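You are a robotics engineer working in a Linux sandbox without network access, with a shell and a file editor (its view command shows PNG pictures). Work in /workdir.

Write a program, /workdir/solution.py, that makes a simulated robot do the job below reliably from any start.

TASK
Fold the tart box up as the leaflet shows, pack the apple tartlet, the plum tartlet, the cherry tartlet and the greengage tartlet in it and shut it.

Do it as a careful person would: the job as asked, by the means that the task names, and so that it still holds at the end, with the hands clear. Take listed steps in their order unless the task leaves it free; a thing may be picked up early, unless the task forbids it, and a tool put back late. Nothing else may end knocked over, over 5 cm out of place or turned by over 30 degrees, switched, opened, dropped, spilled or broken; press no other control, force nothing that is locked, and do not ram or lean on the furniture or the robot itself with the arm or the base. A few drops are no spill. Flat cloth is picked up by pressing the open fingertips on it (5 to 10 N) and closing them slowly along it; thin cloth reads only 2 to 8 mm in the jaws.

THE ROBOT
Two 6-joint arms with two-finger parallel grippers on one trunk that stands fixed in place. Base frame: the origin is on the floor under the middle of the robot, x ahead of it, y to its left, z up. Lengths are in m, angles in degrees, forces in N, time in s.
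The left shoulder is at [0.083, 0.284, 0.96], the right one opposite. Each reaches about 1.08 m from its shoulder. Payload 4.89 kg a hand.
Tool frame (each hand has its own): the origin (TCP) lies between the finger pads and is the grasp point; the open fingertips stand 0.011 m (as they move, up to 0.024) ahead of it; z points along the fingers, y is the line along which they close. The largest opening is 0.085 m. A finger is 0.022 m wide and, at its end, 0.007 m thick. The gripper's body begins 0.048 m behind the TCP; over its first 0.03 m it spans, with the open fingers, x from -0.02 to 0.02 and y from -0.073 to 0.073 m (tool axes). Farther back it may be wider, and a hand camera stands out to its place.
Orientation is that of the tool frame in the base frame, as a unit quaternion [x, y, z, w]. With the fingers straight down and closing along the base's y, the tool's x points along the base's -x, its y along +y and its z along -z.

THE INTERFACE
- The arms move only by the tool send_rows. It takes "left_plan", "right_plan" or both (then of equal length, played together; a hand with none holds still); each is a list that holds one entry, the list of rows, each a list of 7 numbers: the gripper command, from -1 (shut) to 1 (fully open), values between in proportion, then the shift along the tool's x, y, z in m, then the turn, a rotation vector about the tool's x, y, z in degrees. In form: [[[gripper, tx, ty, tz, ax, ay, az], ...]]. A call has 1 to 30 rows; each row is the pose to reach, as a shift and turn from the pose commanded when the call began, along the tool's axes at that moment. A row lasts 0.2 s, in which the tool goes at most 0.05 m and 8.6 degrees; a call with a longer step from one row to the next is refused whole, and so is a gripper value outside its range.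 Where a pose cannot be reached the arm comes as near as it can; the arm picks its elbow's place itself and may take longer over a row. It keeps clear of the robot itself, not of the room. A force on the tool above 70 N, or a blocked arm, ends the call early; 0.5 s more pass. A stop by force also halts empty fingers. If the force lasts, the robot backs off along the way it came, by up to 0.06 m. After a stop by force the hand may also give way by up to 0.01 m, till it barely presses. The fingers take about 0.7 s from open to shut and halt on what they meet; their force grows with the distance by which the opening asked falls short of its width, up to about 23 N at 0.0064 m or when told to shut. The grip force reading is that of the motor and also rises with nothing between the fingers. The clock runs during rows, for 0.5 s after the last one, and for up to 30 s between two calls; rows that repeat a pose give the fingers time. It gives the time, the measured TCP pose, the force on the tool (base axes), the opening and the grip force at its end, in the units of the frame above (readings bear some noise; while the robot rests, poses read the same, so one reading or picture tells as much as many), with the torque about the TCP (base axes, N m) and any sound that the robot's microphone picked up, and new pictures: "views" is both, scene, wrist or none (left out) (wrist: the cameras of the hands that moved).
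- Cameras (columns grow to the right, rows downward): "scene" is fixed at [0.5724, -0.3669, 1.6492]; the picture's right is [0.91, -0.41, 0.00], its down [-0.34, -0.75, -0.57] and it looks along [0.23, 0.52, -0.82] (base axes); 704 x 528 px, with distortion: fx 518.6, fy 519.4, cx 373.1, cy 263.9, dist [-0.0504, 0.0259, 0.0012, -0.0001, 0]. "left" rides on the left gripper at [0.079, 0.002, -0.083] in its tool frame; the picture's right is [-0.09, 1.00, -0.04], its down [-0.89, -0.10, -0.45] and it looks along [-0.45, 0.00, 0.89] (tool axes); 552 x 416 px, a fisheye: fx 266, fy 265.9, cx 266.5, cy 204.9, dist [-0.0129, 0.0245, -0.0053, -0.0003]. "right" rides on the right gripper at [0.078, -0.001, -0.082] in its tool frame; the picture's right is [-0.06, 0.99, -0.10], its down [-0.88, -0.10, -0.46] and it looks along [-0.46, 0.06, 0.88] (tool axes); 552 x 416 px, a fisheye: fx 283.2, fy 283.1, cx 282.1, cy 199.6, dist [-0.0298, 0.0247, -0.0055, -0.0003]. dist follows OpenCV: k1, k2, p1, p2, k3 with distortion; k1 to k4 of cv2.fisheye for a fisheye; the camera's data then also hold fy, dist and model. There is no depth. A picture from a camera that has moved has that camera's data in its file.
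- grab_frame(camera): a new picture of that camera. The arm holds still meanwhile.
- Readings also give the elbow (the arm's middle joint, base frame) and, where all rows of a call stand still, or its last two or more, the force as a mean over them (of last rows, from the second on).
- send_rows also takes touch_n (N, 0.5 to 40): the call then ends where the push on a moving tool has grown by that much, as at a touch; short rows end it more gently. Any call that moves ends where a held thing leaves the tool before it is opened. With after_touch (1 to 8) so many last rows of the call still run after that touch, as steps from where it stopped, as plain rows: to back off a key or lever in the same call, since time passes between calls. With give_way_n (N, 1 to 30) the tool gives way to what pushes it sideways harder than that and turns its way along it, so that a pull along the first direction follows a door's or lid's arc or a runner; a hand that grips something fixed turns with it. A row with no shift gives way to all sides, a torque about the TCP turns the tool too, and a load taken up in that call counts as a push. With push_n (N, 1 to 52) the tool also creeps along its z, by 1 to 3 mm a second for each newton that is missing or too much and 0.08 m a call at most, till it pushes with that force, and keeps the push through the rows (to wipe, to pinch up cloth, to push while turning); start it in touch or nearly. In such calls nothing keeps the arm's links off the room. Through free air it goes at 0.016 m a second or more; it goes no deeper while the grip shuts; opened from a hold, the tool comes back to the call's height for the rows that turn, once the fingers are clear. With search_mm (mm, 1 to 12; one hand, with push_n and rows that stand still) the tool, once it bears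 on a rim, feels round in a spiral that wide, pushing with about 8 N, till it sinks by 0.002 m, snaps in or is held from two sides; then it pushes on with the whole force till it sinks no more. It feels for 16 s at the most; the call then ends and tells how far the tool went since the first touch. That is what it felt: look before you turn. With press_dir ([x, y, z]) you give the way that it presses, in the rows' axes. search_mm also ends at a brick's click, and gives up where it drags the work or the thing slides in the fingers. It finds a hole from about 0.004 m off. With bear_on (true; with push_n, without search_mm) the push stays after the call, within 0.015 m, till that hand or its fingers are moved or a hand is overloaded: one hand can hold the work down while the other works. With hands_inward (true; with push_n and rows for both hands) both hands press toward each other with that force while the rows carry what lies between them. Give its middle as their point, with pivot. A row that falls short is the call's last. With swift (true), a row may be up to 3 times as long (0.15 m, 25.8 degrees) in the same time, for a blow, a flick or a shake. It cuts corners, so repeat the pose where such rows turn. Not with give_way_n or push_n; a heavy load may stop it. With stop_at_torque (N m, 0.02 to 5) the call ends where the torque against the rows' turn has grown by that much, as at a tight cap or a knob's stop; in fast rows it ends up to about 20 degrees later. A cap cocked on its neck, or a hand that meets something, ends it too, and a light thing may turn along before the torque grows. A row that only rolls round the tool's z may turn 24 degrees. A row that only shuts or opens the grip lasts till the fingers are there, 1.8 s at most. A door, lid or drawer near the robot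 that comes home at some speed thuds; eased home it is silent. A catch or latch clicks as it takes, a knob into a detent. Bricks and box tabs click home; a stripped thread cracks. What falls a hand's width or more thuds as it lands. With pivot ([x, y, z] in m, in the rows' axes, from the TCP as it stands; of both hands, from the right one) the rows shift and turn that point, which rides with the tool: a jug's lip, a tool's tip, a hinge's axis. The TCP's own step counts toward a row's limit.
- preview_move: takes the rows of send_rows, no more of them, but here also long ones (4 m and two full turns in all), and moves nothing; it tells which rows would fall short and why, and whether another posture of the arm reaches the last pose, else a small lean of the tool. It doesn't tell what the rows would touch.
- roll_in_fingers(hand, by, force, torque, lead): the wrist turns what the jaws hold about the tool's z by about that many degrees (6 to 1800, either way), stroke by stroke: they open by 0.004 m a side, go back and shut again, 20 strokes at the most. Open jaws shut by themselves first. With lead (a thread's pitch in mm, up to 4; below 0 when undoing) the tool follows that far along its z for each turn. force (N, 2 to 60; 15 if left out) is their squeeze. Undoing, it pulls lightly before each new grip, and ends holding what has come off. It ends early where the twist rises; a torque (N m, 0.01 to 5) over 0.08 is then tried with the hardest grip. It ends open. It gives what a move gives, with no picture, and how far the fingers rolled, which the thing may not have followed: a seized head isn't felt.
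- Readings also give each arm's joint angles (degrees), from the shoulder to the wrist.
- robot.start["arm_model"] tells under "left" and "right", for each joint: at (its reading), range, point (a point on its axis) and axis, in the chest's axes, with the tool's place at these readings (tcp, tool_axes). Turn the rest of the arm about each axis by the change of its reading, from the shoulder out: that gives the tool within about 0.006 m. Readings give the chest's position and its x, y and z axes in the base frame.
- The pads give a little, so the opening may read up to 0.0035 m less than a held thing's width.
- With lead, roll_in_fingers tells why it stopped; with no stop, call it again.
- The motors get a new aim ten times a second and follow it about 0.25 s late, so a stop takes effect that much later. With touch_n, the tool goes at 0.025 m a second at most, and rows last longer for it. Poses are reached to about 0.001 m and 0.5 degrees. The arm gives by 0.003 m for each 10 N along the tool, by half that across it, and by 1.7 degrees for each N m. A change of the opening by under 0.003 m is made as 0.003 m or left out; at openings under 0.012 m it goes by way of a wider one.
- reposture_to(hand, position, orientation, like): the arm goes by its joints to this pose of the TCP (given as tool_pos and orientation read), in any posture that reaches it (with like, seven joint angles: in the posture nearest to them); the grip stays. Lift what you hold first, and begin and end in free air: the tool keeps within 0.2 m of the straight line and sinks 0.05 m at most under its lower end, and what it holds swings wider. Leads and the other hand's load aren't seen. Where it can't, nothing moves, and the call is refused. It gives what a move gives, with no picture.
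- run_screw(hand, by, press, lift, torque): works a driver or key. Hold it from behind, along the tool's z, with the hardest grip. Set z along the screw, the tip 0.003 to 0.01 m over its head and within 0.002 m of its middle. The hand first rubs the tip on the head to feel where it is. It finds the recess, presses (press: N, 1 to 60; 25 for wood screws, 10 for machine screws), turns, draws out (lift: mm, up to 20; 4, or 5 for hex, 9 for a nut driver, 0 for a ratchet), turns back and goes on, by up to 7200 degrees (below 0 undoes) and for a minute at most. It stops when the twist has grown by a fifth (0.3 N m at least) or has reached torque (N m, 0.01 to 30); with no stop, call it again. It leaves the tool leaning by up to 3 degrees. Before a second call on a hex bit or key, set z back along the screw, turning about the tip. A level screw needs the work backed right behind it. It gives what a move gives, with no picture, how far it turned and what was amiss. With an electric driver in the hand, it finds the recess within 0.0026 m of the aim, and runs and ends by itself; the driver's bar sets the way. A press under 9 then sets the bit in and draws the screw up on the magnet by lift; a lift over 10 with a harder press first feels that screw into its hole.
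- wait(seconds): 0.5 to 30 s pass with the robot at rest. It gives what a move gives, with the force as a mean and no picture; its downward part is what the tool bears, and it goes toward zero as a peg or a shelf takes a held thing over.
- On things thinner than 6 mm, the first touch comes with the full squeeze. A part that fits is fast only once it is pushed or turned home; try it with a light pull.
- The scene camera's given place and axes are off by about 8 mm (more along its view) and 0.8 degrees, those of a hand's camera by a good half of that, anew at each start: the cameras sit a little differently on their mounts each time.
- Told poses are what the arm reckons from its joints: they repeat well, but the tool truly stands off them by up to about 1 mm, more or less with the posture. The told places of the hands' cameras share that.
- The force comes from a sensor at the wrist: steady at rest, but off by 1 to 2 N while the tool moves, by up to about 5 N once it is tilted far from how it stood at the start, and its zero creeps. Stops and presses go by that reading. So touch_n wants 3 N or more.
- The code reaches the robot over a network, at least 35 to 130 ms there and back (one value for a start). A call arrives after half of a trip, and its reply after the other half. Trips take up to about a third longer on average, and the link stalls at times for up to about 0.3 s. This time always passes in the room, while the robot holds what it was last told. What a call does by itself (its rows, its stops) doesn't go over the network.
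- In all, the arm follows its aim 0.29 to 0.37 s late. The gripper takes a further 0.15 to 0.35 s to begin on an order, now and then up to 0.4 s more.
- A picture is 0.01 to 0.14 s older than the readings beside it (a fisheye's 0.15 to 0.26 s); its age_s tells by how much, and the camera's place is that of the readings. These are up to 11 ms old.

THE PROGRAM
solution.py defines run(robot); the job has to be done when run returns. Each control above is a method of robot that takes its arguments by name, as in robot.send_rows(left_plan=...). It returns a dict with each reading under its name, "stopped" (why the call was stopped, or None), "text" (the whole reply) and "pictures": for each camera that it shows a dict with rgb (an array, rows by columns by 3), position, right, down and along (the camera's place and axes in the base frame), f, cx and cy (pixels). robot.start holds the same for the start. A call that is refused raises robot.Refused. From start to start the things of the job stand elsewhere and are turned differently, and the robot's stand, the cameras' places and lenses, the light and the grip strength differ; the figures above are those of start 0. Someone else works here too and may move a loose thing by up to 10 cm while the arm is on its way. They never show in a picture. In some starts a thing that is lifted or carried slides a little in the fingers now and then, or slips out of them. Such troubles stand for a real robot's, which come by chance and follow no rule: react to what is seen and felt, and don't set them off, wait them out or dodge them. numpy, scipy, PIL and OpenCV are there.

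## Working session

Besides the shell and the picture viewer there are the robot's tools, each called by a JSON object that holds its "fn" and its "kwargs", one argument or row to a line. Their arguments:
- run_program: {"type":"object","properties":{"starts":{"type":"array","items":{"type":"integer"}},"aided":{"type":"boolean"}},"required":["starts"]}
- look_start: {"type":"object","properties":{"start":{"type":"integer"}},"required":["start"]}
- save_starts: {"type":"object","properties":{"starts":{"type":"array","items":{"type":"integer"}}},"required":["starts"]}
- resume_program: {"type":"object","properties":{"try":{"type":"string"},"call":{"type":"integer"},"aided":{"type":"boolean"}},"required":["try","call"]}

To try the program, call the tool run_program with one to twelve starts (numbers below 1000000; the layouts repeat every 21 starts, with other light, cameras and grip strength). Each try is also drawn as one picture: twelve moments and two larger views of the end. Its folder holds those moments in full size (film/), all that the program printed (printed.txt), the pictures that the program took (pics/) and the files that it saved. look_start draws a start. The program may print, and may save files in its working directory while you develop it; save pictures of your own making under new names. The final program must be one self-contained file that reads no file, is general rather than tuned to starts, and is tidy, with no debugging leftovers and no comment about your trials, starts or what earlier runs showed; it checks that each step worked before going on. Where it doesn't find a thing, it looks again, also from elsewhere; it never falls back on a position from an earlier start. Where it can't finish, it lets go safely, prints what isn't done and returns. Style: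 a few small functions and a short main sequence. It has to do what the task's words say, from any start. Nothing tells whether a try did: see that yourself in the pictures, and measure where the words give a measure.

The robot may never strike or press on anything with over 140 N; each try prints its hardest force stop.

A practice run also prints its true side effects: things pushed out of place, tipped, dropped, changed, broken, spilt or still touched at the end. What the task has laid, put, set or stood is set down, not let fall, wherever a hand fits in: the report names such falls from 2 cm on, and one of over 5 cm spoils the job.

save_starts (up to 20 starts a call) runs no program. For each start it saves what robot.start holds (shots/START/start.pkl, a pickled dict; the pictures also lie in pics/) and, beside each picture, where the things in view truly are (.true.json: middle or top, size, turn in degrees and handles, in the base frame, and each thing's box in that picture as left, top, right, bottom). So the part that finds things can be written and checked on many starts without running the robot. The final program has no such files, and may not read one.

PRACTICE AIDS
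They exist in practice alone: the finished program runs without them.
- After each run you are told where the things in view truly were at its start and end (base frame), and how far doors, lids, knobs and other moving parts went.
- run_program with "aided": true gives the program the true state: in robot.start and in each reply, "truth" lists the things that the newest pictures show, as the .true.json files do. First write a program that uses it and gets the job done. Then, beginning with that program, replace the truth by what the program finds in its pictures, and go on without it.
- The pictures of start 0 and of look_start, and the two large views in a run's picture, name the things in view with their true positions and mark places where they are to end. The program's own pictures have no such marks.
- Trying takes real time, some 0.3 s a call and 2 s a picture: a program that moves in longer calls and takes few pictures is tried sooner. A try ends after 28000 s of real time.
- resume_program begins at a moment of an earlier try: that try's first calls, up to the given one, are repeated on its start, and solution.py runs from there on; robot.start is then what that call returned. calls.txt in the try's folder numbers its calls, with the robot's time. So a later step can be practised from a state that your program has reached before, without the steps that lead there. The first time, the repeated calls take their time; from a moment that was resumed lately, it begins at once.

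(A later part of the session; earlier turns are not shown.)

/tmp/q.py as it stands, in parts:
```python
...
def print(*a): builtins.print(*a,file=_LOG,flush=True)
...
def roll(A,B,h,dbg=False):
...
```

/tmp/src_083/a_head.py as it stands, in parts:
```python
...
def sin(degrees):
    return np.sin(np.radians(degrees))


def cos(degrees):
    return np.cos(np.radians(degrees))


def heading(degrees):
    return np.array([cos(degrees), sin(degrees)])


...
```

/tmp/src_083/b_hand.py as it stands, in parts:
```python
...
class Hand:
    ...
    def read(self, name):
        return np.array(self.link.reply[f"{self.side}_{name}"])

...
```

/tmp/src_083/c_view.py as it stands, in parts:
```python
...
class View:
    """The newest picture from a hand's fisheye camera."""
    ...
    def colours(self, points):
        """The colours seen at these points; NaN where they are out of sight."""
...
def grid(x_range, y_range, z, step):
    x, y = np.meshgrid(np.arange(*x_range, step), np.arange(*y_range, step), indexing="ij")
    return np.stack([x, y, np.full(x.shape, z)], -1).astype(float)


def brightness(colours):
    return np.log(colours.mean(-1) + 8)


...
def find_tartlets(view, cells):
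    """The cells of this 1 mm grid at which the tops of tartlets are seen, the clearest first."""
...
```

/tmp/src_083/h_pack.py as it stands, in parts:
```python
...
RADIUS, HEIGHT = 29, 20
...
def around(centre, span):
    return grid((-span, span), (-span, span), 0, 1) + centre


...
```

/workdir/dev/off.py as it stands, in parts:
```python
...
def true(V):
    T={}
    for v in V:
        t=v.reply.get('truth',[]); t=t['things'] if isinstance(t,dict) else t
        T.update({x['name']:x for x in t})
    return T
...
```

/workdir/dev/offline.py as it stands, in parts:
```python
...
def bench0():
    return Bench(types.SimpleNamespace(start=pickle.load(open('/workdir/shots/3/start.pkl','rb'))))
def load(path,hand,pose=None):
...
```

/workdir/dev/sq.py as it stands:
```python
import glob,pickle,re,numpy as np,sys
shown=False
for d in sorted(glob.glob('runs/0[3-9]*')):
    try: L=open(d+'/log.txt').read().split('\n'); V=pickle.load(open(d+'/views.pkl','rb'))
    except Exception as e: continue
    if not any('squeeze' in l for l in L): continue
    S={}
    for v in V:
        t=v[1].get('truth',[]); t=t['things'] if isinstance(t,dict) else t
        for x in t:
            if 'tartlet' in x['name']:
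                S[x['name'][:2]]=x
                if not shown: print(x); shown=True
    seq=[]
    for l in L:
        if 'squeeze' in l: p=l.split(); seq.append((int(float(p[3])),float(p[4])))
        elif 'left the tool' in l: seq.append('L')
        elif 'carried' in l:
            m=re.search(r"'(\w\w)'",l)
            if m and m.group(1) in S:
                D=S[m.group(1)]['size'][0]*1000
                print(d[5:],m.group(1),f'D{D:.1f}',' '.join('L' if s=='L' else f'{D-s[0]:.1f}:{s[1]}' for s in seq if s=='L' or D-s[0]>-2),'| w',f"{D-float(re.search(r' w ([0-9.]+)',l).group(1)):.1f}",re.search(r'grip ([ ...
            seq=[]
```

View /tmp/m88.png

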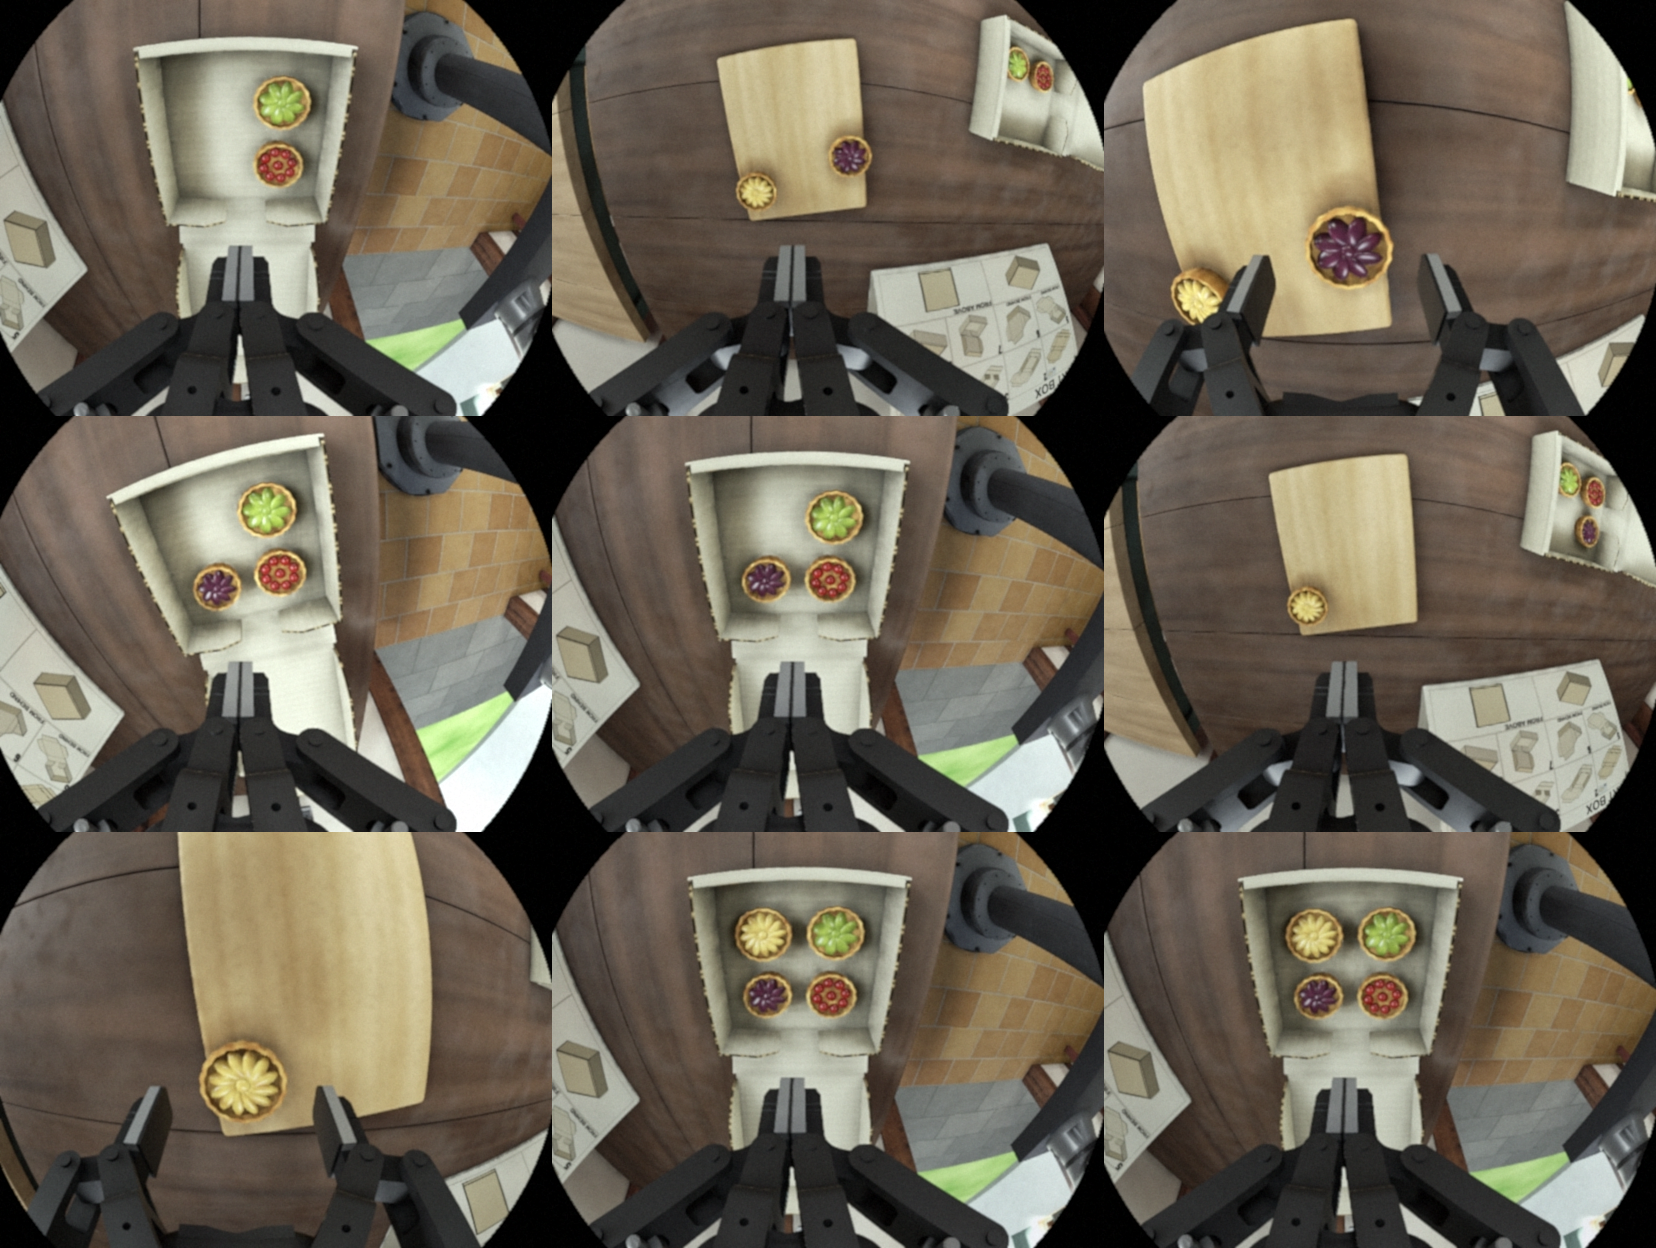

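```bash
cd /workdir && cat src/c_view.py; cat dev/offline.py
```

```text
# ---------------------------------------------------------------- seeing

class View:
    """The newest picture from a hand's fisheye camera."""

    def __init__(self, hand):
        self.hand, self.picture = hand, hand.link.reply["pictures"][hand.side]
        self.tip, self.tool, self.width = hand.tip, hand.measured()[1], hand.width

    def camera(self):
        """The camera's place and axes, with the error of its mount taken out."""
        axes = np.array([self.picture[name] for name in ("right", "down", "along")]).T
        place = np.array(self.picture["position"]) * 1000 + axes @ self.hand.mount[:3]
        return place, axes @ turn(self.hand.mount[3:])

    def rays(self, points):
        place, axes = self.camera()
        return (points - place) @ axes

    def behind_fingers(self, points):
        eye = (self.camera()[0] - self.tip) @ self.tool
        rays = (points - self.tip) @ self.tool - eye
        crossing = eye + rays * (eye[0] - 13) / np.maximum(-rays[..., :1], 1)
        aside = np.abs(crossing[..., 1]) - self.width / 2
        return (crossing[..., 2] < 4) & (aside > -2) & (aside < 10 - 0.58 * crossing[..., 2])

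    def colours(self, points):
        """The colours seen at these points; NaN where they are out of sight."""
        picture = self.picture
        x, y, z = np.moveaxis(self.rays(points), -1, 0)
        radius = np.hypot(x, y) + 1e-9
        angle = np.arctan2(radius, z)
        scale = angle * np.polyval([*picture["dist"][::-1], 1], angle ** 2) / radius
        scale[(angle > 1.1) | self.behind_fingers(points)] = 1e6
        pixel = [picture["cy"] + picture["fy"] * y * scale, picture["cx"] + picture["f"] * x * scale]
        planes = np.moveaxis(picture["rgb"], -1, 0).astype(np.float32)
        return np.stack([map_coordinates(p, pixel, order=1, cval=np.nan) for p in planes], -1)


def grid(x_range, y_range, z, step):
    x, y = np.meshgrid(np.arange(*x_range, step), np.arange(*y_range, step), indexing="ij")
    return np.stack([x, y, np.full(x.shape, z)], -1).astype(float)


def brightness(colours):
    return np.log(colours.mean(-1) + 8)


def slopes(image, blur):
    """The picture's gradient, with strong edges counting no more than clear ones."""
    slope = np.nan_to_num([gaussian_filter(image, blur, order) for order in ((1, 0), (0, 1))]) * blur
    return np.moveaxis(slope / np.sqrt((slope ** 2).sum(0) + 0.1 ** 2), 0, -1)


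def correlate(image, kernel):
    return cv2.filter2D(image, -1, kernel, borderType=cv2.BORDER_CONSTANT)


def search(views, outline, table_z, yaws, within):
    """Where, within a part of the table, a light shape with this outline fits best: score and frame."""
    step = 4
    cells = grid((300, 1300), (-650, 900), table_z + outline[0, 0, 2], step)
    field = sum(slopes(brightness(view.colours(cells)), 1.5) for view in views).astype(np.float32)
    field[~within(cells)] = 0
    size = int(np.linalg.norm(outline[0, :, :2], axis=1).max() / step) + 1
    best = (-np.inf, None)
    for yaw in yaws:
        points, normals = outline[:, :, :2] @ turn(UP * yaw)[:2, :2].T
        kernel = np.zeros((2 * size + 1, 2 * size + 1, 2), np.float32)
        np.add.at(kernel, tuple(np.round(points / step).astype(int).T + size), -normals)
        score = sum(correlate(field[..., k], kernel[..., k]) for k in (0, 1))
        if score.max() > best[0]:
            best = (score.max(), Frame(*cells.reshape(-1, 3)[score.argmax(), :2], table_z, yaw))
    return best


def edges(view, frame, outline, span):
    """For each point of the outline, the nearest step from light to dark, and whether it is clear."""
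    offsets = np.arange(-span - 3, span + 3.1, 0.25)
    lines = frame.world(outline[0][:, None] + offsets[:, None] * outline[1][:, None])
    grey = (view.colours(lines).mean(-1) + 8) ** 1.5
    fall = np.nan_to_num(-gaussian_filter1d(grey, 4, axis=1, order=1))[:, 12:-12]
    rows, at = np.arange(len(fall)), fall.argmax(1) + 12
    clear = (grey[rows, at - 12] > 1.5 * grey[rows, at + 12]) & (np.abs(offsets[at]) < span)
    return lines[rows, at], clear


def fit(views, frame, outline, spans=(14, 5, 3), calibrate=False):
    """Fits the outline to the pictures; returns its frame and the share of it that was seen.

    With calibrate, the errors of the cameras' mounts are fitted too."""
    hands = list(dict.fromkeys(view.hand for view in views)) if calibrate else []
    usual = np.r_[frame.origin[:2], frame.yaw, 0, np.zeros(6 * len(hands))]
    spread = [100, 100, 100, 1] + [5, 5, 5, 0.5, 0.5, 0.5] * len(hands)

    def misses(values):
        trial = Frame(*values[:2], frame.origin[2], values[2])
        for hand, mount in zip(hands, values[4:].reshape(-1, 6)):
            hand.mount = mount
        found = []
        for view, (rays, clear) in zip(views, sightings):
            place, axes = view.camera()
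            place, rays = trial.local(place), rays @ axes.T @ trial.axes
            hits = place + rays * ((outline[0, :, 2] - place[2]) / rays[:, 2])[:, None]
            found.append((((hits - outline[0]) * outline[1]).sum(1) - values[3])[clear])
        return np.concatenate(found)

    def costs(values):
        found = misses(values) * 4 / span
        return np.r_[np.sign(found) * np.sqrt(np.log1p(found ** 2)) * span / 4, (values - usual) / spread]

    for span in spans:
        sightings = [edges(view, frame, outline, span) for view in views]
        sightings = [(view.rays(points), clear) for view, (points, clear) in zip(views, sightings)]
        start = np.concatenate([frame.origin[:2], [frame.yaw, 0]] + [hand.mount for hand in hands])
        values = start + least_squares(lambda change: costs(start + change), np.zeros(len(start))).x
        share = (np.abs(misses(values)) < 2).sum() / (outline.shape[1] * len(views))
        frame = Frame(*values[:2], frame.origin[2], values[2])
    return frame, share


def typical_colour(view, frame, outline, offset):
    """The median colour this far outside an outline."""
    colours = view.colours(frame.world(outline[0] + offset * outline[1]))
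    return np.ma.median(np.ma.masked_invalid(colours), axis=0).filled(np.nan)


def beside(blank, cells, gap):
    return (np.abs(blank.local(cells)[..., :2] - [0, 72]) > [130 + gap, 265 + gap]).any(-1)


def on_board(board, cells, gap):
    return (np.abs(board.local(cells)[..., :2]) < BOARD[0, :, :2].max(0) + gap).all(-1)


def tartlet_likeness(image):
    """For each pixel of 1 mm, how clearly it lies amid a pattern of fruit with a rim on all four sides."""
    slope = np.nan_to_num([gaussian_filter(np.log(image + 20), (1, 1, 0), order) for order in ((1, 0, 0), (0, 1, 0))])
    slope = (slope / np.sqrt((slope ** 2).sum((0, 3), keepdims=True) + 0.08 ** 2)).astype(np.float32)
    offsets = np.mgrid[-32:33, -32:33]
    distance = np.hypot(*offsets) + 1e-9
    sides = []
    for bearing in range(0, 360, 90):
        energy = 0
        for radius in range(20, 30):
            arc = np.maximum(1 - np.abs(distance - radius), 0) * (np.tensordot(heading(bearing), offsets, 1) > 0)
            step = sum(correlate(slope[k], arc * offsets[k] / distance / arc.sum()) for k in (0, 1))
            energy = energy + (step ** 2).sum(-1)
        sides.append(energy)
    middle = distance < 16
    return np.prod(sides, 0) ** 0.25 * correlate(np.sqrt((slope ** 2).sum((0, 3))), middle / middle.sum())


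def find_tartlets(view, cells):
    """The cells of this 1 mm grid at which the tops of tartlets are seen, the clearest first."""
    score, tops = tartlet_likeness(view.colours(cells)), []
    while score.max() > 0.8:
        tops.append(cells.reshape(-1, 3)[score.argmax()])
        NOTE("round", score.max(), tops[-1], view)
        score[np.linalg.norm(cells - tops[-1], axis=-1) < 45] = 0
    return tops


def find_board(views, table_z, spot, within):
    _, board = search(views, BOARD, table_z, range(0, 180, 5),
                      lambda cells: within(cells) & (np.linalg.norm(cells - spot, axis=-1) < 220))
    return fit(views, board, BOARD, spans=(12, 8))[0]


def colour_steps(image):
    """For each row, how much of its length shows a step in colour across it."""
    step = gaussian_filter1d(np.log(image + 8), 1.5, axis=0, order=1)
    seen = np.isfinite(step[..., 0])
    step = np.nan_to_num(step - 0.75 * step.mean(-1, keepdims=True))
    step /= np.sqrt((step ** 2).sum(-1, keepdims=True) + 0.015 ** 2)
    return np.linalg.norm(gaussian_filter1d(step, 15, axis=1), axis=-1).sum(1) / (seen.sum(1) + 40)


def find_table_edge(views, blank, board):
    """A frame on the table's near edge: a straight step in colour, short of the board, with even wood behind."""
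    best = (-np.inf, None)
    for yaw in np.arange(-14, 14.1, 0.5):
        frame = Frame(0, 150, blank.origin[2], yaw)
        cells = frame.world(grid((420, frame.local(board.origin)[0]), (-600, 450), 0, 3))
        bare = beside(blank, cells, 12) & ~on_board(board, cells, 25)
        steps = sum(colour_steps(np.where(bare[..., None], view.colours(cells), np.nan)) for view in views)
        score = np.correlate(steps, np.r_[1, 0, 0, 0, [-0.1] * 10])
        if score.max() > best[0]:
            best = (score.max(), frame.at(420 + 3 * score.argmax(), 0))
    return best[1]


class Room:
    """The free room on the table, between its edge, the board and what stands at the back."""

    def __init__(self, views, edge, blank, board):
        self.edge = edge
        self.cells = grid((200, 1300), (-600, 800), blank.origin[2], 5)
        depth = self.edge.local(self.cells)[..., 0]
        taken = (depth > 500) | (self.cells[..., 1] > 790)
        for view in views:
            table, card = (brightness(typical_colour(view, blank, BLANK, offset)) for offset in (20, -10))
            light = gaussian_filter(brightness(view.colours(self.cells)), 1) > 0.55 * table + 0.45 * card
            taken |= light & (depth > 330) & beside(blank, self.cells, 12)
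        taken |= on_board(board, self.cells, 5)
        self.clearances = 5 * (distance_transform_edt(~taken) - distance_transform_edt(taken))

    def clearance(self, spots):
        """How far these spots, given as x + iy, are from the nearest thing."""
        spots = (spots - complex(*self.cells[0, 0, :2])) / 5
        return map_coordinates(self.clearances, [spots.real, spots.imag], order=0, mode="nearest")

    def depth(self, spots):
        """How far these spots lie inside the table's edge."""
        return ((spots - complex(*self.edge.origin[:2])) / complex(*heading(self.edge.yaw))).real


import glob,json,types,numpy as np,cv2,pickle
NOTE=lambda *a:None
exec(''.join(open(f).read() for f in sorted(glob.glob('/workdir/src/*.py'))))
def bench0():
    return Bench(types.SimpleNamespace(start=pickle.load(open('/workdir/shots/3/start.pkl','rb'))))
def load(path,hand,pose=None):
    v=View.__new__(View); v.hand=hand; v.picture=json.load(open(path[:-4]+'.json')); v.picture['rgb']=cv2.imread(path)[...,::-1]; v.width=0
    if pose is None:
        p0=json.load(open(sorted(glob.glob(path.rsplit('/',1)[0]+f'/???_{hand.side}.json'))[1]))
        q=np.array([700,330,1050,180,8,0.]) if hand.side=='left' else np.array([760,-240,1050,180,8,0.]); q=hand.feasible(q)
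        A=lambda p:np.array([p[n] for n in('right','down','along')]).T
        R=A(v.picture)@np.linalg.inv(A(p0)); v.tool=R@tool_axes(q); v.tip=np.array(v.picture['position'])*1000+R@(q[:3]-np.array(p0['position'])*1000)
    else: pose=hand.feasible(pose); v.tip,v.tool=pose[:3],tool_axes(pose)
    return v
def truth0(s):
    for c in('scene','left','right'):
        t=json.load(open(f'/workdir/shots/{s%21}/pics/000_{c}.true.json')); t=t['things'] if isinstance(t,dict) else t
        for x in t:
            if x['name']=='tart box': return Frame(*np.array(x['centre'])*1000-[0,0,1.5],x['yaw'])
def surveyed(d):
    b=bench0(); f=[p for p in sorted(glob.glob(d+'/pics/*.png')) if '000_' not in p and 'scene' not in p][:4]
    views=[load(p,h) for p,h in zip(f,(b.left,b.left,b.right,b.right))]
    blank=truth0(int(d.split('start')[1]))
    tops=find_tartlets(views[-1], grid((550, 1200), (-600, 200), blank.origin[2] + 30, 1))
    b.box,_=fit(views,blank,BLANK,calibrate=True)
    b.board=find_board(views[2:],blank.origin[2],np.median(tops[:3],0),lambda c:beside(b.box,c,15))
    b.room=Room(views,find_table_edge(views[::2],b.box),b.box,b.board)
    return b,views
def show(b,views,k=1):
    im=np.zeros(b.room.cells.shape)
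    for v in views:
        c=v.colours(b.room.cells); im=np.where(np.isfinite(c),c,im)
    im=cv2.resize(im[...,::-1].astype(np.uint8),None,fx=k,fy=k); m=cv2.resize((b.room.clearances<0).astype(np.uint8),None,fx=k,fy=k)
    cv2.drawContours(im,cv2.findContours(m,cv2.RETR_LIST,cv2.CHAIN_APPROX_NONE)[0],-1,(0,255,0),1); return im[int(60*k):][::-1,::-1]
def cached():
    for d,box,board,edge,ml,mr in pickle.load(open('/tmp/surveys.pkl','rb')):
        b=bench0(); b.box,b.board,b.left.mount,b.right.mount=Frame(*box),Frame(*board),ml,mr
        f=[p for p in sorted(glob.glob(d+'/pics/*.png')) if '000_' not in p and 'scene' not in p][:4]
        yield int(d.split('start')[1]),b,[load(p,h) for p,h in zip(f,(b.left,b.left,b.right,b.right))],Frame(*edge)
```

{"fn": "save_starts", "kwargs": {
  "starts": [88]
}}

```text
shots/88: start.pkl, pics/000_scene.true.json, pics/000_right.true.json, pics/000_left.true.json
```

```bash
cd /workdir && python -c "
import json
for c in ('scene','right'):
    t=json.load(open(f'shots/88/pics/000_{c}.true.json')); t=t['things'] if isinstance(t,dict) else t
    for x in t:
        if 'tartlet' in x['name']: print(c,x)
"; python dev/sq.py 2>/dev/null | wc -l; python dev/sq.py 2>/dev/null | grep -E " (9|1[0-9])\.0:" | cut -c1-160
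```

```text
scene {'name': 'apple tartlet', 'centre': [0.901, -0.302, 0.754], 'size': [0.05, 0.05, 0.02], 'yaw': -109.0, 'tilt': 0, 'foot_top_z': [0.744, 0.764], 'box': [421, 212, 442, 229]}
scene {'name': 'plum tartlet', 'centre': [0.857, -0.192, 0.754], 'size': [0.05, 0.05, 0.02], 'yaw': -71.0, 'tilt': 0, 'foot_top_z': [0.744, 0.764], 'box': [412, 239, 434, 257]}
scene {'name': 'cherry tartlet', 'centre': [0.774, -0.299, 0.754], 'size': [0.05, 0.05, 0.02], 'yaw': 151.0, 'tilt': 0, 'foot_top_z': [0.744, 0.764], 'box': [467, 229, 488, 247]}
scene {'name': 'greengage tartlet', 'centre': [0.766, -0.233, 0.754], 'size': [0.05, 0.05, 0.02], 'yaw': -67.0, 'tilt': 0, 'foot_top_z': [0.744, 0.764], 'box': [457, 243, 480, 262]}
right {'name': 'apple tartlet', 'centre': [0.901, -0.302, 0.754], 'size': [0.05, 0.05, 0.02], 'yaw': -109.0, 'tilt': 0, 'foot_top_z': [0.744, 0.764], 'box': [256, 319, 282, 340]}
right {'name': 'plum tartlet', 'centre': [0.857, -0.192, 0.754], 'size': [0.05, 0.05, 0.02], 'yaw': -71.0, 'tilt': 0, 'foot_top_z': [0.744, 0.764], 'box': [314, 301, 339, 325]}
right {'name': 'cherry tartlet', 'centre': [0.774, -0.299, 0.754], 'size': [0.05, 0.05, 0.02], 'yaw': 151.0, 'tilt': 0, 'foot_top_z': [0.744, 0.764], 'box': [257, 271, 288, 298]}
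right {'name': 'greengage tartlet', 'centre': [0.766, -0.233, 0.754], 'size': [0.05, 0.05, 0.02], 'yaw': -67.0, 'tilt': 0, 'foot_top_z': [0.744, 0.764], 'box': [298, 265, 329, 293]}
191
049_start16 pl D53.0 7.0:1.0 10.0:2.4 1.0:0.0 4.0:0.4 7.0:1.0 10.0:2.8 | w 9.8 2.5
061_start10 ch D56.0 1.0:0.6 4.0:0.8 7.0:0.7 10.0:2.8 | w 9.3 2.5
061_start12 pl D55.0 0.0:0.1 3.0:1.0 L 6.0:0.8 9.0:2.6 | w 9.1 2.6
061_start12 pl D55.0 0.0:0.1 3.0:0.1 6.0:0.9 9.0:2.0 | w 8.8 2.2
067_start21 ap D52.0 9.0:0.1 12.0:0.0 0.0:0.0 3.0:0.8 6.0:2.5 L | w 6.5 2.6
067_start29 ch D51.0 -1.0:0.0 2.0:0.0 L 5.0:0.8 L 8.0:0.6 11.0:2.8 | w 10.5 2.3
067_start7 gr D57.0 -1.0:0.1 2.0:0.3 5.0:1.1 L 8.0:0.0 11.0:1.7 | w 11.9 1.6
080_start26 ap D51.0 8.0:0.1 11.0:0.03 -1.0:0.03 2.0:0.0 5.0:1.2 | w 5.5 1.0
```

```bash
cd /workdir && cat > dev/dia_data.py <<'E'
exec(open('/workdir/dev/offline.py').read())
out=[]
for d in sorted(glob.glob('runs/0[6-8]*')):
    try: V=pickle.load(open(d+'/views.pkl','rb'))
    except Exception: continue
    s=int(d.split('start')[1])
    for side,r,mount,box,step in V:
        if step!='pack' or r['right_opening']<0.06: continue
        t=r.get('truth',[]); t=t['things'] if isinstance(t,dict) else t
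        T=[x for x in t if 'tartlet' in x['name']]
        if not T: continue
        b=bench0(); b.link.reply=r; h=b.right; h.mount=mount; h.width=70
        v=View(h)
        x=min(T,key=lambda x:np.linalg.norm(np.array(x['centre'])*1000-h.tip))
        top=np.array(x['centre'])*1000+[0,0,HEIGHT-x['size'][2]*500]
        if np.linalg.norm((top-h.tip)[:2])>25: continue
        seen=find_tartlets(v,around(top,50))
        if not seen: print('none',d); continue
        out.append((d[5:],x['name'][:2],x['size'],v.colours(grid((-40,40.1),(-40,40.1),0,0.5)+seen[0]),np.degrees(np.arccos(-v.tool[2,2])),seen[0][2]-box[2],v.picture,v.tip,v.tool,mount,seen[0]))
pickle.dump(out,open('/tmp/dia.pkl','wb')); print(len(out))
print(sorted({(o[2][0],o[2][2]) for o in out}))
E
python dev/dia_data.py && cat > /tmp/p.py <<'E'
import pickle,numpy as np,cv2
from scipy.ndimage import map_coordinates
O=pickle.load(open('/tmp/dia.pkl','rb'))
sel=O[::max(1,len(O)//40)][:40]
tiles=[]
for o in sel:
    im=np.nan_to_num(o[3])[...,::-1].astype(np.uint8).copy()
    for a in range(0,360,30):
        cv2.circle(im,(int(round(80+o[2][0]*1000*np.cos(np.radians(a)))),int(round(80+o[2][0]*1000*np.sin(np.radians(a))))),0,(255,0,0),2)
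    cv2.putText(im,f"{o[2][0]*1000:.0f} l{o[4]:.0f}",(2,12),0,.4,(0,0,255)); tiles.append(im)
cv2.imwrite('/tmp/t.png',np.vstack([np.hstack(tiles[i:i+8]) for i in range(0,40,8)]))
E
python /tmp/p.py
```

```text
150
[(0.05, 0.02), (0.05, 0.021), (0.05, 0.022), (0.051, 0.02), (0.051, 0.021), (0.051, 0.022), (0.052, 0.02), (0.052, 0.022), (0.053, 0.019), (0.053, 0.021), (0.055, 0.02), (0.055, 0.021), (0.056, 0.019), (0.056, 0.021), (0.057, 0.02), (0.057, 0.022), (0.058, 0.022)]
```

View /tmp/t.png

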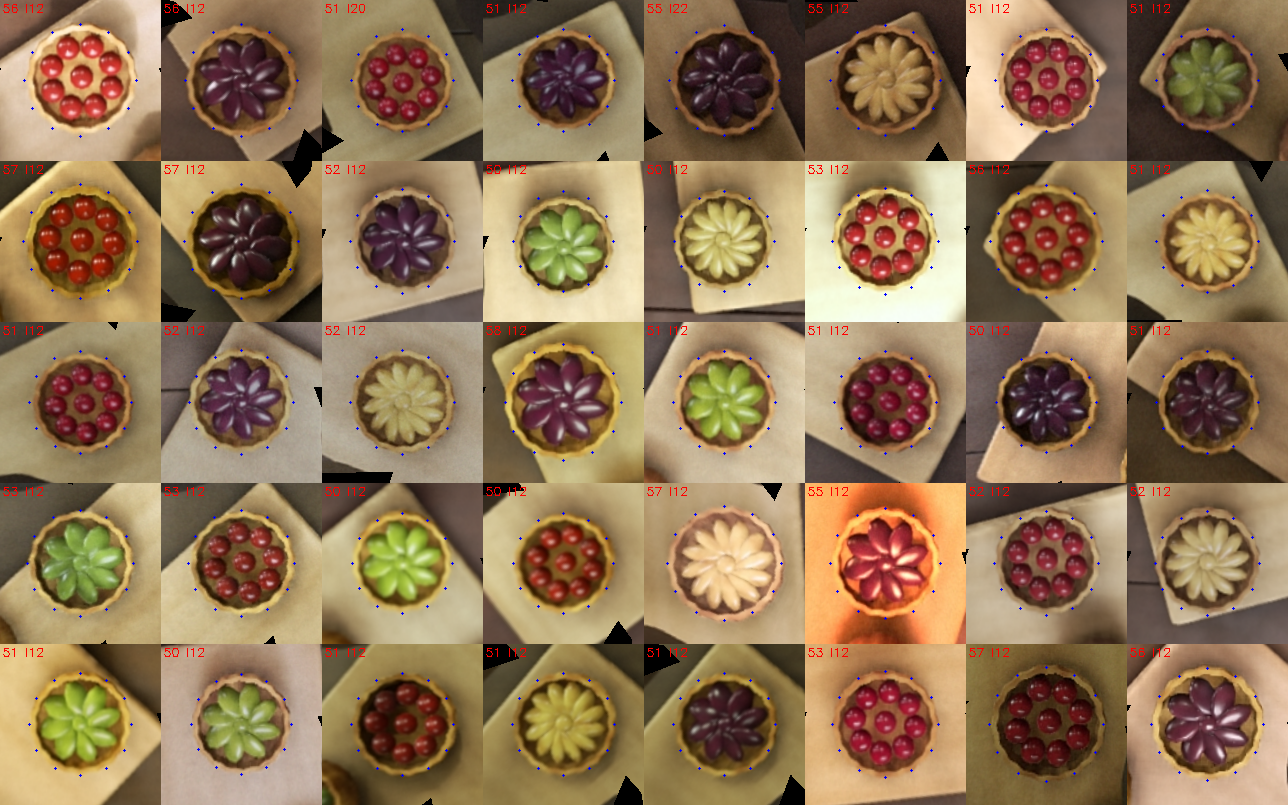

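```bash
cd /workdir && cat > /tmp/d2.py <<'E'
exec(open('/workdir/dev/offline.py').read())
O=pickle.load(open('/tmp/dia.pkl','rb'))
b=bench0()
def mk(o):
    v=View.__new__(View); v.hand=b.right; b.right.mount=o[9]; v.picture,v.tip,v.tool=o[6:9]; v.width=70; return v
def est(v,top,ch,sig,order,lo=19.5,hi=29):
    radii=np.arange(15,34,0.25)
    ring=np.c_[heading(np.arange(0,360,3)).T,np.zeros(120)]
    c=v.colours(top+radii[:,None,None]*ring)
    g=np.nanmean(brightness(c) if ch is None else np.log(c[...,ch]+8),1)
    r=gaussian_filter1d(g,sig,order=order)*(1 if order==1 else -1)
    r[(radii<lo)|(radii>hi)]=-9
    return 2*radii[r.argmax()]
D=np.array([o[2][0]*1000 for o in O]); H=np.array([o[2][2]*1000 for o in O])
for ch in (None,0):
  for sig,order in ((2,1),(4,1),(3,2),(4,2),(6,2)):
    E=np.array([est(mk(o),o[10],ch,sig,order) for o in O])
    e=D-E; m=np.median(e); print(ch,sig,order,'offset',m,'sd',round(e.std(),2),'range',(e-m).min(),(e-m).max(),'n>1.5',(abs(e-m)>1.5).sum(), np.polyfit(E[abs(e-m)<2],D[abs(e-m)<2],1).round(2))
E
python /tmp/d2.py
```

```text
None 2 1 offset 7.0 sd 1.07 range -6.0 3.0 n>1.5 7 [0.99 7.33]
None 4 1 offset 7.0 sd 1.03 range -6.0 2.5 n>1.5 4 [1.02 6.01]
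None 3 2 offset 4.5 sd 1.05 range -2.5 6.0 n>1.5 6 [1.   4.51]
None 4 2 offset 4.5 sd 1.05 range -2.5 6.5 n>1.5 6 [1.01 4.01]
None 6 2 offset 3.5 sd 1.13 range -6.5 7.5 n>1.5 4 [1.   3.52]
0 2 1 offset 7.0 sd 1.09 range -6.0 2.5 n>1.5 7 [1.   7.31]
0 4 1 offset 7.0 sd 1.05 range -6.0 2.0 n>1.5 5 [1.   7.02]
0 3 2 offset 4.5 sd 1.05 range -2.5 5.5 n>1.5 9 [1.  4.7]
0 4 2 offset 4.25 sd 1.06 range -2.25 6.25 n>1.5 7 [1.   4.49]
0 6 2 offset 3.5 sd 1.15 range -6.0 7.5 n>1.5 3 [1.01 3.34]
```

```bash
cd /workdir && cat >> /tmp/d2.py <<'E'
print('---')
def est2(v,top,sig,sat,k,lo=20,hi=27.5):
    radii=np.arange(15,34,0.25)
    ring=np.c_[heading(np.arange(0,360,3)).T,np.zeros(120)]
    g=brightness(v.colours(top+radii[:,None,None]*ring))
    r=np.nan_to_num(gaussian_filter1d(g,sig,axis=0,order=1))
    r=np.median(r,1) if sat is None else (r/np.hypot(r,sat)).mean(1)
    r=r-k*np.roll(r,-14)
    r[(radii<lo)|(radii>hi)]=-9
    return 2*radii[r.argmax()]
for sig in (3,4):
 for sat in (None,9,0.03):
  for k in (0,0.5,1):
    E=np.array([est2(mk(o),o[10],sig,sat,k) for o in O])
    e=D-E; m=np.median(e); print(sig,sat,k,'offset',m,'sd',round(e.std(),2),'range',(e-m).min(),(e-m).max(),'n>1.5',(abs(e-m)>1.5).sum(),np.nonzero(abs(e-m)>1.5)[0])
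E=np.array([est(mk(o),o[10],None,4,1) for o in O]); e=D-E-7
tiles=[]
for i in np.argsort(-abs(e))[:8]:
    o=O[i]; im=cv2.resize(np.nan_to_num(o[3])[...,::-1].astype(np.uint8),None,fx=2,fy=2)
    cv2.putText(im,f"{i} {o[0]} D{D[i]:.0f} e{e[i]} l{o[4]:.0f} z{o[5]:.0f}",(2,14),0,.5,(0,0,255)); tiles.append(im)
cv2.imwrite('/tmp/t.png',np.vstack([np.hstack(tiles[i:i+4]) for i in range(0,8,4)]))
E
python /tmp/d2.py | sed -n '/---/,$p'
```

```text
---
3 None 0 offset 7.0 sd 1.03 range -6.0 2.0 n>1.5 5 [24 26 33 38 40]
3 None 0.5 offset 7.0 sd 1.11 range -6.0 6.0 n>1.5 7 [ 0 18 24 26 33 38 40]
3 None 1 offset 7.0 sd 1.16 range -7.0 6.0 n>1.5 8 [  0  18  24  26  33  38  40 147]
3 9 0 offset 7.0 sd 1.04 range -6.0 2.5 n>1.5 4 [24 33 38 40]
3 9 0.5 offset 7.0 sd 1.04 range -6.0 2.5 n>1.5 4 [24 33 38 40]
3 9 1 offset 7.0 sd 1.04 range -6.0 2.5 n>1.5 4 [24 33 38 40]
3 0.03 0 offset 6.5 sd 0.91 range -5.0 2.5 n>1.5 4 [24 33 38 40]
3 0.03 0.5 offset 7.0 sd 1.06 range -6.0 2.0 n>1.5 4 [24 33 38 40]
3 0.03 1 offset 7.0 sd 1.12 range -6.5 6.0 n>1.5 3 [33 38 40]
4 None 0 offset 7.0 sd 0.99 range -6.0 2.0 n>1.5 4 [24 33 38 40]
4 None 0.5 offset 7.0 sd 1.11 range -6.0 6.0 n>1.5 6 [ 18  24  33  38  40 147]
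4 None 1 offset 7.0 sd 1.17 range -7.0 6.0 n>1.5 6 [ 18  24  33  38  40 147]
4 9 0 offset 7.0 sd 1.03 range -6.0 2.5 n>1.5 4 [24 33 38 40]
4 9 0.5 offset 7.0 sd 1.05 range -6.5 2.0 n>1.5 4 [24 33 38 40]
4 9 1 offset 7.0 sd 1.06 range -6.5 2.0 n>1.5 4 [24 33 38 40]
4 0.03 0 offset 6.5 sd 0.94 range -5.5 2.0 n>1.5 4 [24 33 38 40]
4 0.03 0.5 offset 7.0 sd 1.07 range -6.5 1.5 n>1.5 3 [33 38 40]
4 0.03 1 offset 7.0 sd 1.14 range -7.0 1.5 n>1.5 4 [33 38 40 93]
```

View /tmp/t.png

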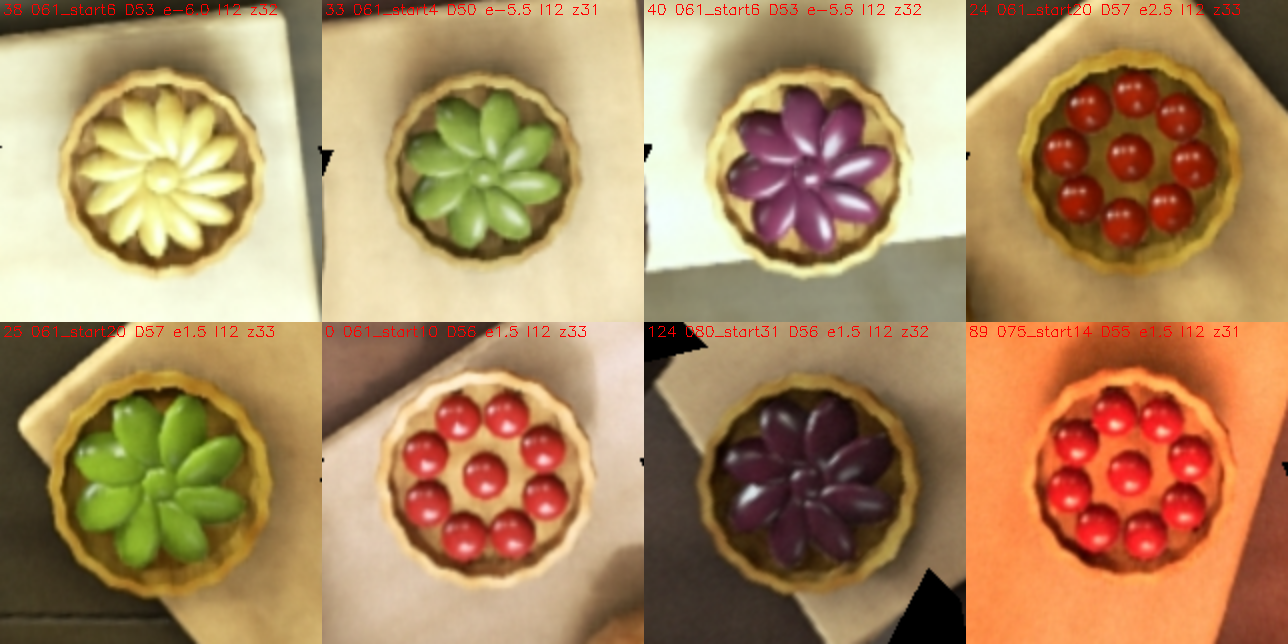

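```bash
cd /workdir && sed -n '1,/^D=/p' /tmp/d2.py > /tmp/d3.py && cat >> /tmp/d3.py <<'E'
def est3(v,top,w,log,sig,order,lo=19,hi=29):
    radii=np.arange(lo,hi,0.25)
    ring=np.c_[heading(np.arange(0,360,3)).T,np.zeros(120)]
    c=v.colours(top+radii[:,None,None]*ring)
    if log: c=np.log(c+20)
    g=np.nanmean(c@w,1)
    r=gaussian_filter1d(g,sig,order=order,mode='nearest')*(1 if order==1 else -1)
    return 2*radii[r.argmax()]
for log in (0,1):
 for w in ([1,0,-.3],[1,0,-.5],[1,0,-.7],[1,0,-1]):
  for sig,order,lo,hi in ((4,1,19,29),(5,2,20,32)):
    E=np.array([est3(mk(o),o[10],w,log,sig,order,lo,hi) for o in O])
    e=D-E; m=np.median(e); print(log,w,sig,order,'offset',m,round(e.mean(),2),'sd',round(e.std(),2),'range',(e-m).min(),(e-m).max(),'n>1.5',(abs(e-m)>1.5).sum(),np.polyfit(E,D,1).round(2))
E
python /tmp/d3.py
```

```text
0 [1, 0, -0.3] 4 1 offset 7.0 6.81 sd 1.09 range -6.5 2.5 n>1.5 5 [ 0.91 11.05]
0 [1, 0, -0.3] 5 2 offset 4.0 3.88 sd 1.09 range -6.0 6.5 n>1.5 5 [0.89 9.21]
0 [1, 0, -0.5] 4 1 offset 7.0 6.95 sd 1.12 range -6.0 6.5 n>1.5 6 [ 0.9 11.5]
0 [1, 0, -0.5] 5 2 offset 4.0 3.88 sd 1.08 range -5.5 6.5 n>1.5 5 [0.89 9.07]
0 [1, 0, -0.7] 4 1 offset 7.0 7.14 sd 1.16 range -6.0 7.0 n>1.5 6 [ 0.88 12.5 ]
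0 [1, 0, -0.7] 5 2 offset 4.0 3.9 sd 1.09 range -5.5 6.0 n>1.5 5 [0.89 9.25]
0 [1, 0, -1] 4 1 offset 7.5 7.5 sd 1.22 range -1.5 5.5 n>1.5 8 [ 0.82 15.53]
0 [1, 0, -1] 5 2 offset 4.0 4.02 sd 1.48 range -5.0 12.0 n>1.5 10 [ 0.78 14.93]
1 [1, 0, -0.3] 4 1 offset 7.0 7.23 sd 1.24 range -6.5 6.5 n>1.5 8 [ 0.87 13.36]
1 [1, 0, -0.3] 5 2 offset 4.0 4.04 sd 1.16 range -5.5 6.5 n>1.5 7 [ 0.87 10.24]
1 [1, 0, -0.5] 4 1 offset 7.5 7.75 sd 1.48 range -6.5 7.0 n>1.5 12 [ 0.78 17.64]
1 [1, 0, -0.5] 5 2 offset 4.0 4.05 sd 1.64 range -5.5 12.0 n>1.5 9 [ 0.73 17.38]
1 [1, 0, -0.7] 4 1 offset 9.0 9.02 sd 2.59 range -15.5 5.5 n>1.5 51 [ 0.47 32.35]
1 [1, 0, -0.7] 5 2 offset 4.0 4.67 sd 2.18 range -2.5 8.5 n>1.5 30 [ 0.57 25.54]
1 [1, 0, -1] 4 1 offset 11.5 11.36 sd 3.39 range -19.0 8.5 n>1.5 31 [ 0.3  40.49]
1 [1, 0, -1] 5 2 offset 8.5 8.49 sd 1.34 range -8.5 3.0 n>1.5 19 [ 0.8  17.31]
```

```bash
cd /workdir && python dev/sq.py 2>/dev/null | tail -n +2 > /tmp/sq.txt; python - <<'E'
import re,numpy as np,collections
by=collections.defaultdict(list); fin=collections.Counter()
for l in open('/tmp/sq.txt'):
    if not l.startswith(('07','08')): continue
    pr=[(float(a),float(b)) for a,b in re.findall(r'(-?[0-9.]+):([0-9.]+)',l)]
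    for a,b in pr: by[a].append(b)
    if pr: fin[pr[-1][0]]+=1
for k in sorted(by): print(k,len(by[k]),np.percentile(by[k],[0,25,50,75,100]).round(2),'final',fin[k])
E
grep -h " carried " runs/080*/log.txt | sed -E 's/.* w /w /' | cut -c1-110 | head -60
```

```text
-1.0 29 [0.   0.03 0.07 0.1  0.17] final 0
0.0 18 [0.   0.03 0.05 0.09 0.63] final 0
1.0 16 [0.   0.03 0.12 0.31 0.57] final 0
2.0 29 [0.   0.3  0.47 0.63 1.6 ] final 3
3.0 18 [0.27 0.64 0.98 1.78 2.93] final 8
4.0 16 [0.43 0.79 0.94 1.34 2.  ] final 10
5.0 26 [0.53 1.03 1.23 1.53 3.53] final 21
6.0 10 [1.17 1.8  2.1  2.32 4.37] final 10
7.0 6 [1.13 1.39 1.92 2.35 2.67] final 6
8.0 6 [0.1  1.56 1.73 2.1  2.73] final 5
11.0 1 [0.03 0.03 0.03 0.03 0.03] final 0
w 46.0 grip 1.0 (array([ 1.3, -1.6,  1.3]), 'pl', 0)
w 47.6 grip 1.3 (array([1. , 1. , 2.1]), 'ch', 0)
w 46.0 grip 2.3 (array([-0.8, -0.7,  2.6]), 'gr', 0)
w 46.4 grip 2.3 (array([-0.6,  1.3,  2.4]), 'ap', 1)
w 43.6 grip 0.8 (array([ 1.3, -1.8,  2.5]), 'ch', 0)
w 46.0 grip 0.5 (array([1.6, 1.9, 3.2]), 'gr', 0)
w 46.0 grip 1.0 (array([-1.5, -0.8,  2.6]), 'pl', 0)
w 43.6 grip 1.3 (array([-1.5,  1.3,  2.6]), 'ap', 0)
w 45.199999999999996 grip 0.9 (array([-0.4,  0.4,  2.4]), 'ch', 0)
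w 45.5 grip 1.5 (array([0.4, 1.8, 3.8]), 'gr', 0)
w 45.5 grip 1.3 (array([ 0.5, -1.5,  2.8]), 'ap', 0)
w 45.5 grip 0.0 (array([-63.5,  -6.8, -58.2]), 'ch', 0)
w 45.5 grip 1.0 (array([-0.7, -0.4,  2.1]), 'ap', 0)
w 45.5 grip 1.8 (array([  1.6,  -4.2, -11.1]), 'pl', 0)
w 45.5 grip 1.1 (array([-0.8,  1.3,  2.3]), 'pl', 1)
w 48.7 grip 0.4 (array([ 1.9, -1.6,  3.1]), 'gr', 1)
w 46.300000000000004 grip 1.1 (array([1.2, 0.6, 3.2]), 'ap', 0)
w 49.2 grip 0.8 (array([-0.9, -1.9,  3.8]), 'ch', 1)
w 46.1 grip 2.3 (array([-0.5,  1. , -0. ]), 'pl', 4)
w 49.3 grip 1.9 (array([ 0.9, -0.9,  3.3]), 'gr', 0)
w 51.8 grip 1.2 (array([ 0.5, -0.2,  3.9]), 'ch', 0)
w 52.8 grip 1.6 (array([-2.6, -1.9,  3.9]), 'ap', 0)
w 52.5 grip 1.2 (array([-1. , -0.1,  3.3]), 'pl', 0)
w 53.199999999999996 grip 1.7 (array([ 1.5, -1.5,  4.3]), 'pl', 0)
w 52.900000000000006 grip 2.1 (array([1.8, 1.6, 3.1]), 'ch', 0)
w 53.199999999999996 grip 2.0 (array([-1.6, -1.5,  3.3]), 'ap', 0)
w 52.900000000000006 grip 0.8 (array([-1.5,  1.5,  3.3]), 'gr', 0)
w 50.0 grip 2.2 (array([ 1.5, -0.8,  3.1]), 'ch', 0)
w 50.0 grip 2.5 (array([1. , 2. , 2.9]), 'ap', 0)
w 52.400000000000006 grip 1.5 (array([-1.2, -1.8,  3. ]), 'gr', 0)
w 52.400000000000006 grip 1.5 (array([-2.2,  2.4,  2.8]), 'pl', 0)
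w 43.1 grip 2.2 (array([ 0.9, -0.6,  4.4]), 'ap', 0)
w 47.300000000000004 grip 0.7 (array([1. , 0.9, 3.9]), 'gr', 0)
w 47.300000000000004 grip 0.9 (array([ 0.4, -2.8,  3.3]), 'ch', 0)
w 45.900000000000006 grip 1.3 (array([-1.2, -0.8,  4.3]), 'ch', 0)
w 46.5 grip 1.2 (array([ 1.4, -2.6,  2.7]), 'pl', 1)
w 46.5 grip 1.1 (array([-0.5,  1.2,  4. ]), 'pl', 0)
w 51.8 grip 1.8 (array([ 0.6, -1.6,  2.2]), 'gr', 0)
w 48.599999999999994 grip 2.6 (array([0.9, 0.2, 2.8]), 'ch', 0)
w 51.2 grip 1.4 (array([ 1.1, -2.1,  2.5]), 'pl', 0)
w 50.6 grip 1.0 (array([-0.1, -0.9,  2.4]), 'pl', 0)
w 50.9 grip 1.5 (array([ 1.4, -3.9,  1.7]), 'ap', 0)
w 51.5 grip 1.5 (array([-0. , -0.2,  3.2]), 'ap', 0)
w 52.0 grip 2.0 (array([ 0.3, -1.3,  1.8]), 'ap', 0)
w 52.400000000000006 grip 1.0 (array([1.7, 0.2, 1.9]), 'pl', 0)
w 51.2 grip 1.9 (array([-0.9, -1. ,  1.6]), 'gr', 1)
w 48.4 grip 4.0 (array([-1.2,  1.3,  1.5]), 'ch', 0)
w 46.0 grip 0.7 (array([0.2, 0.4, 4.6]), 'gr', 0)
w 43.1 grip 1.7 (array([0.1, 0.6, 4.1]), 'ap', 0)
w 43.6 grip 1.7 (array([-0.2, -0. ,  4.6]), 'ch', 0)
w 44.0 grip 0.9 (array([-0.4,  0.6,  5.3]), 'pl', 0)
w 46.0 grip 0.7 (array([-0.2,  0.7,  5.2]), 'ch', 0)
w 45.6 grip 1.6 (array([1.1, 0.5, 4.5]), 'gr', 0)
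w 46.0 grip 2.0 (array([-0.4, -0.1,  4.5]), 'ap', 1)
w 44.900000000000006 grip 3.2 (array([-0.5,  1.3,  3.5]), 'pl', 1)
```

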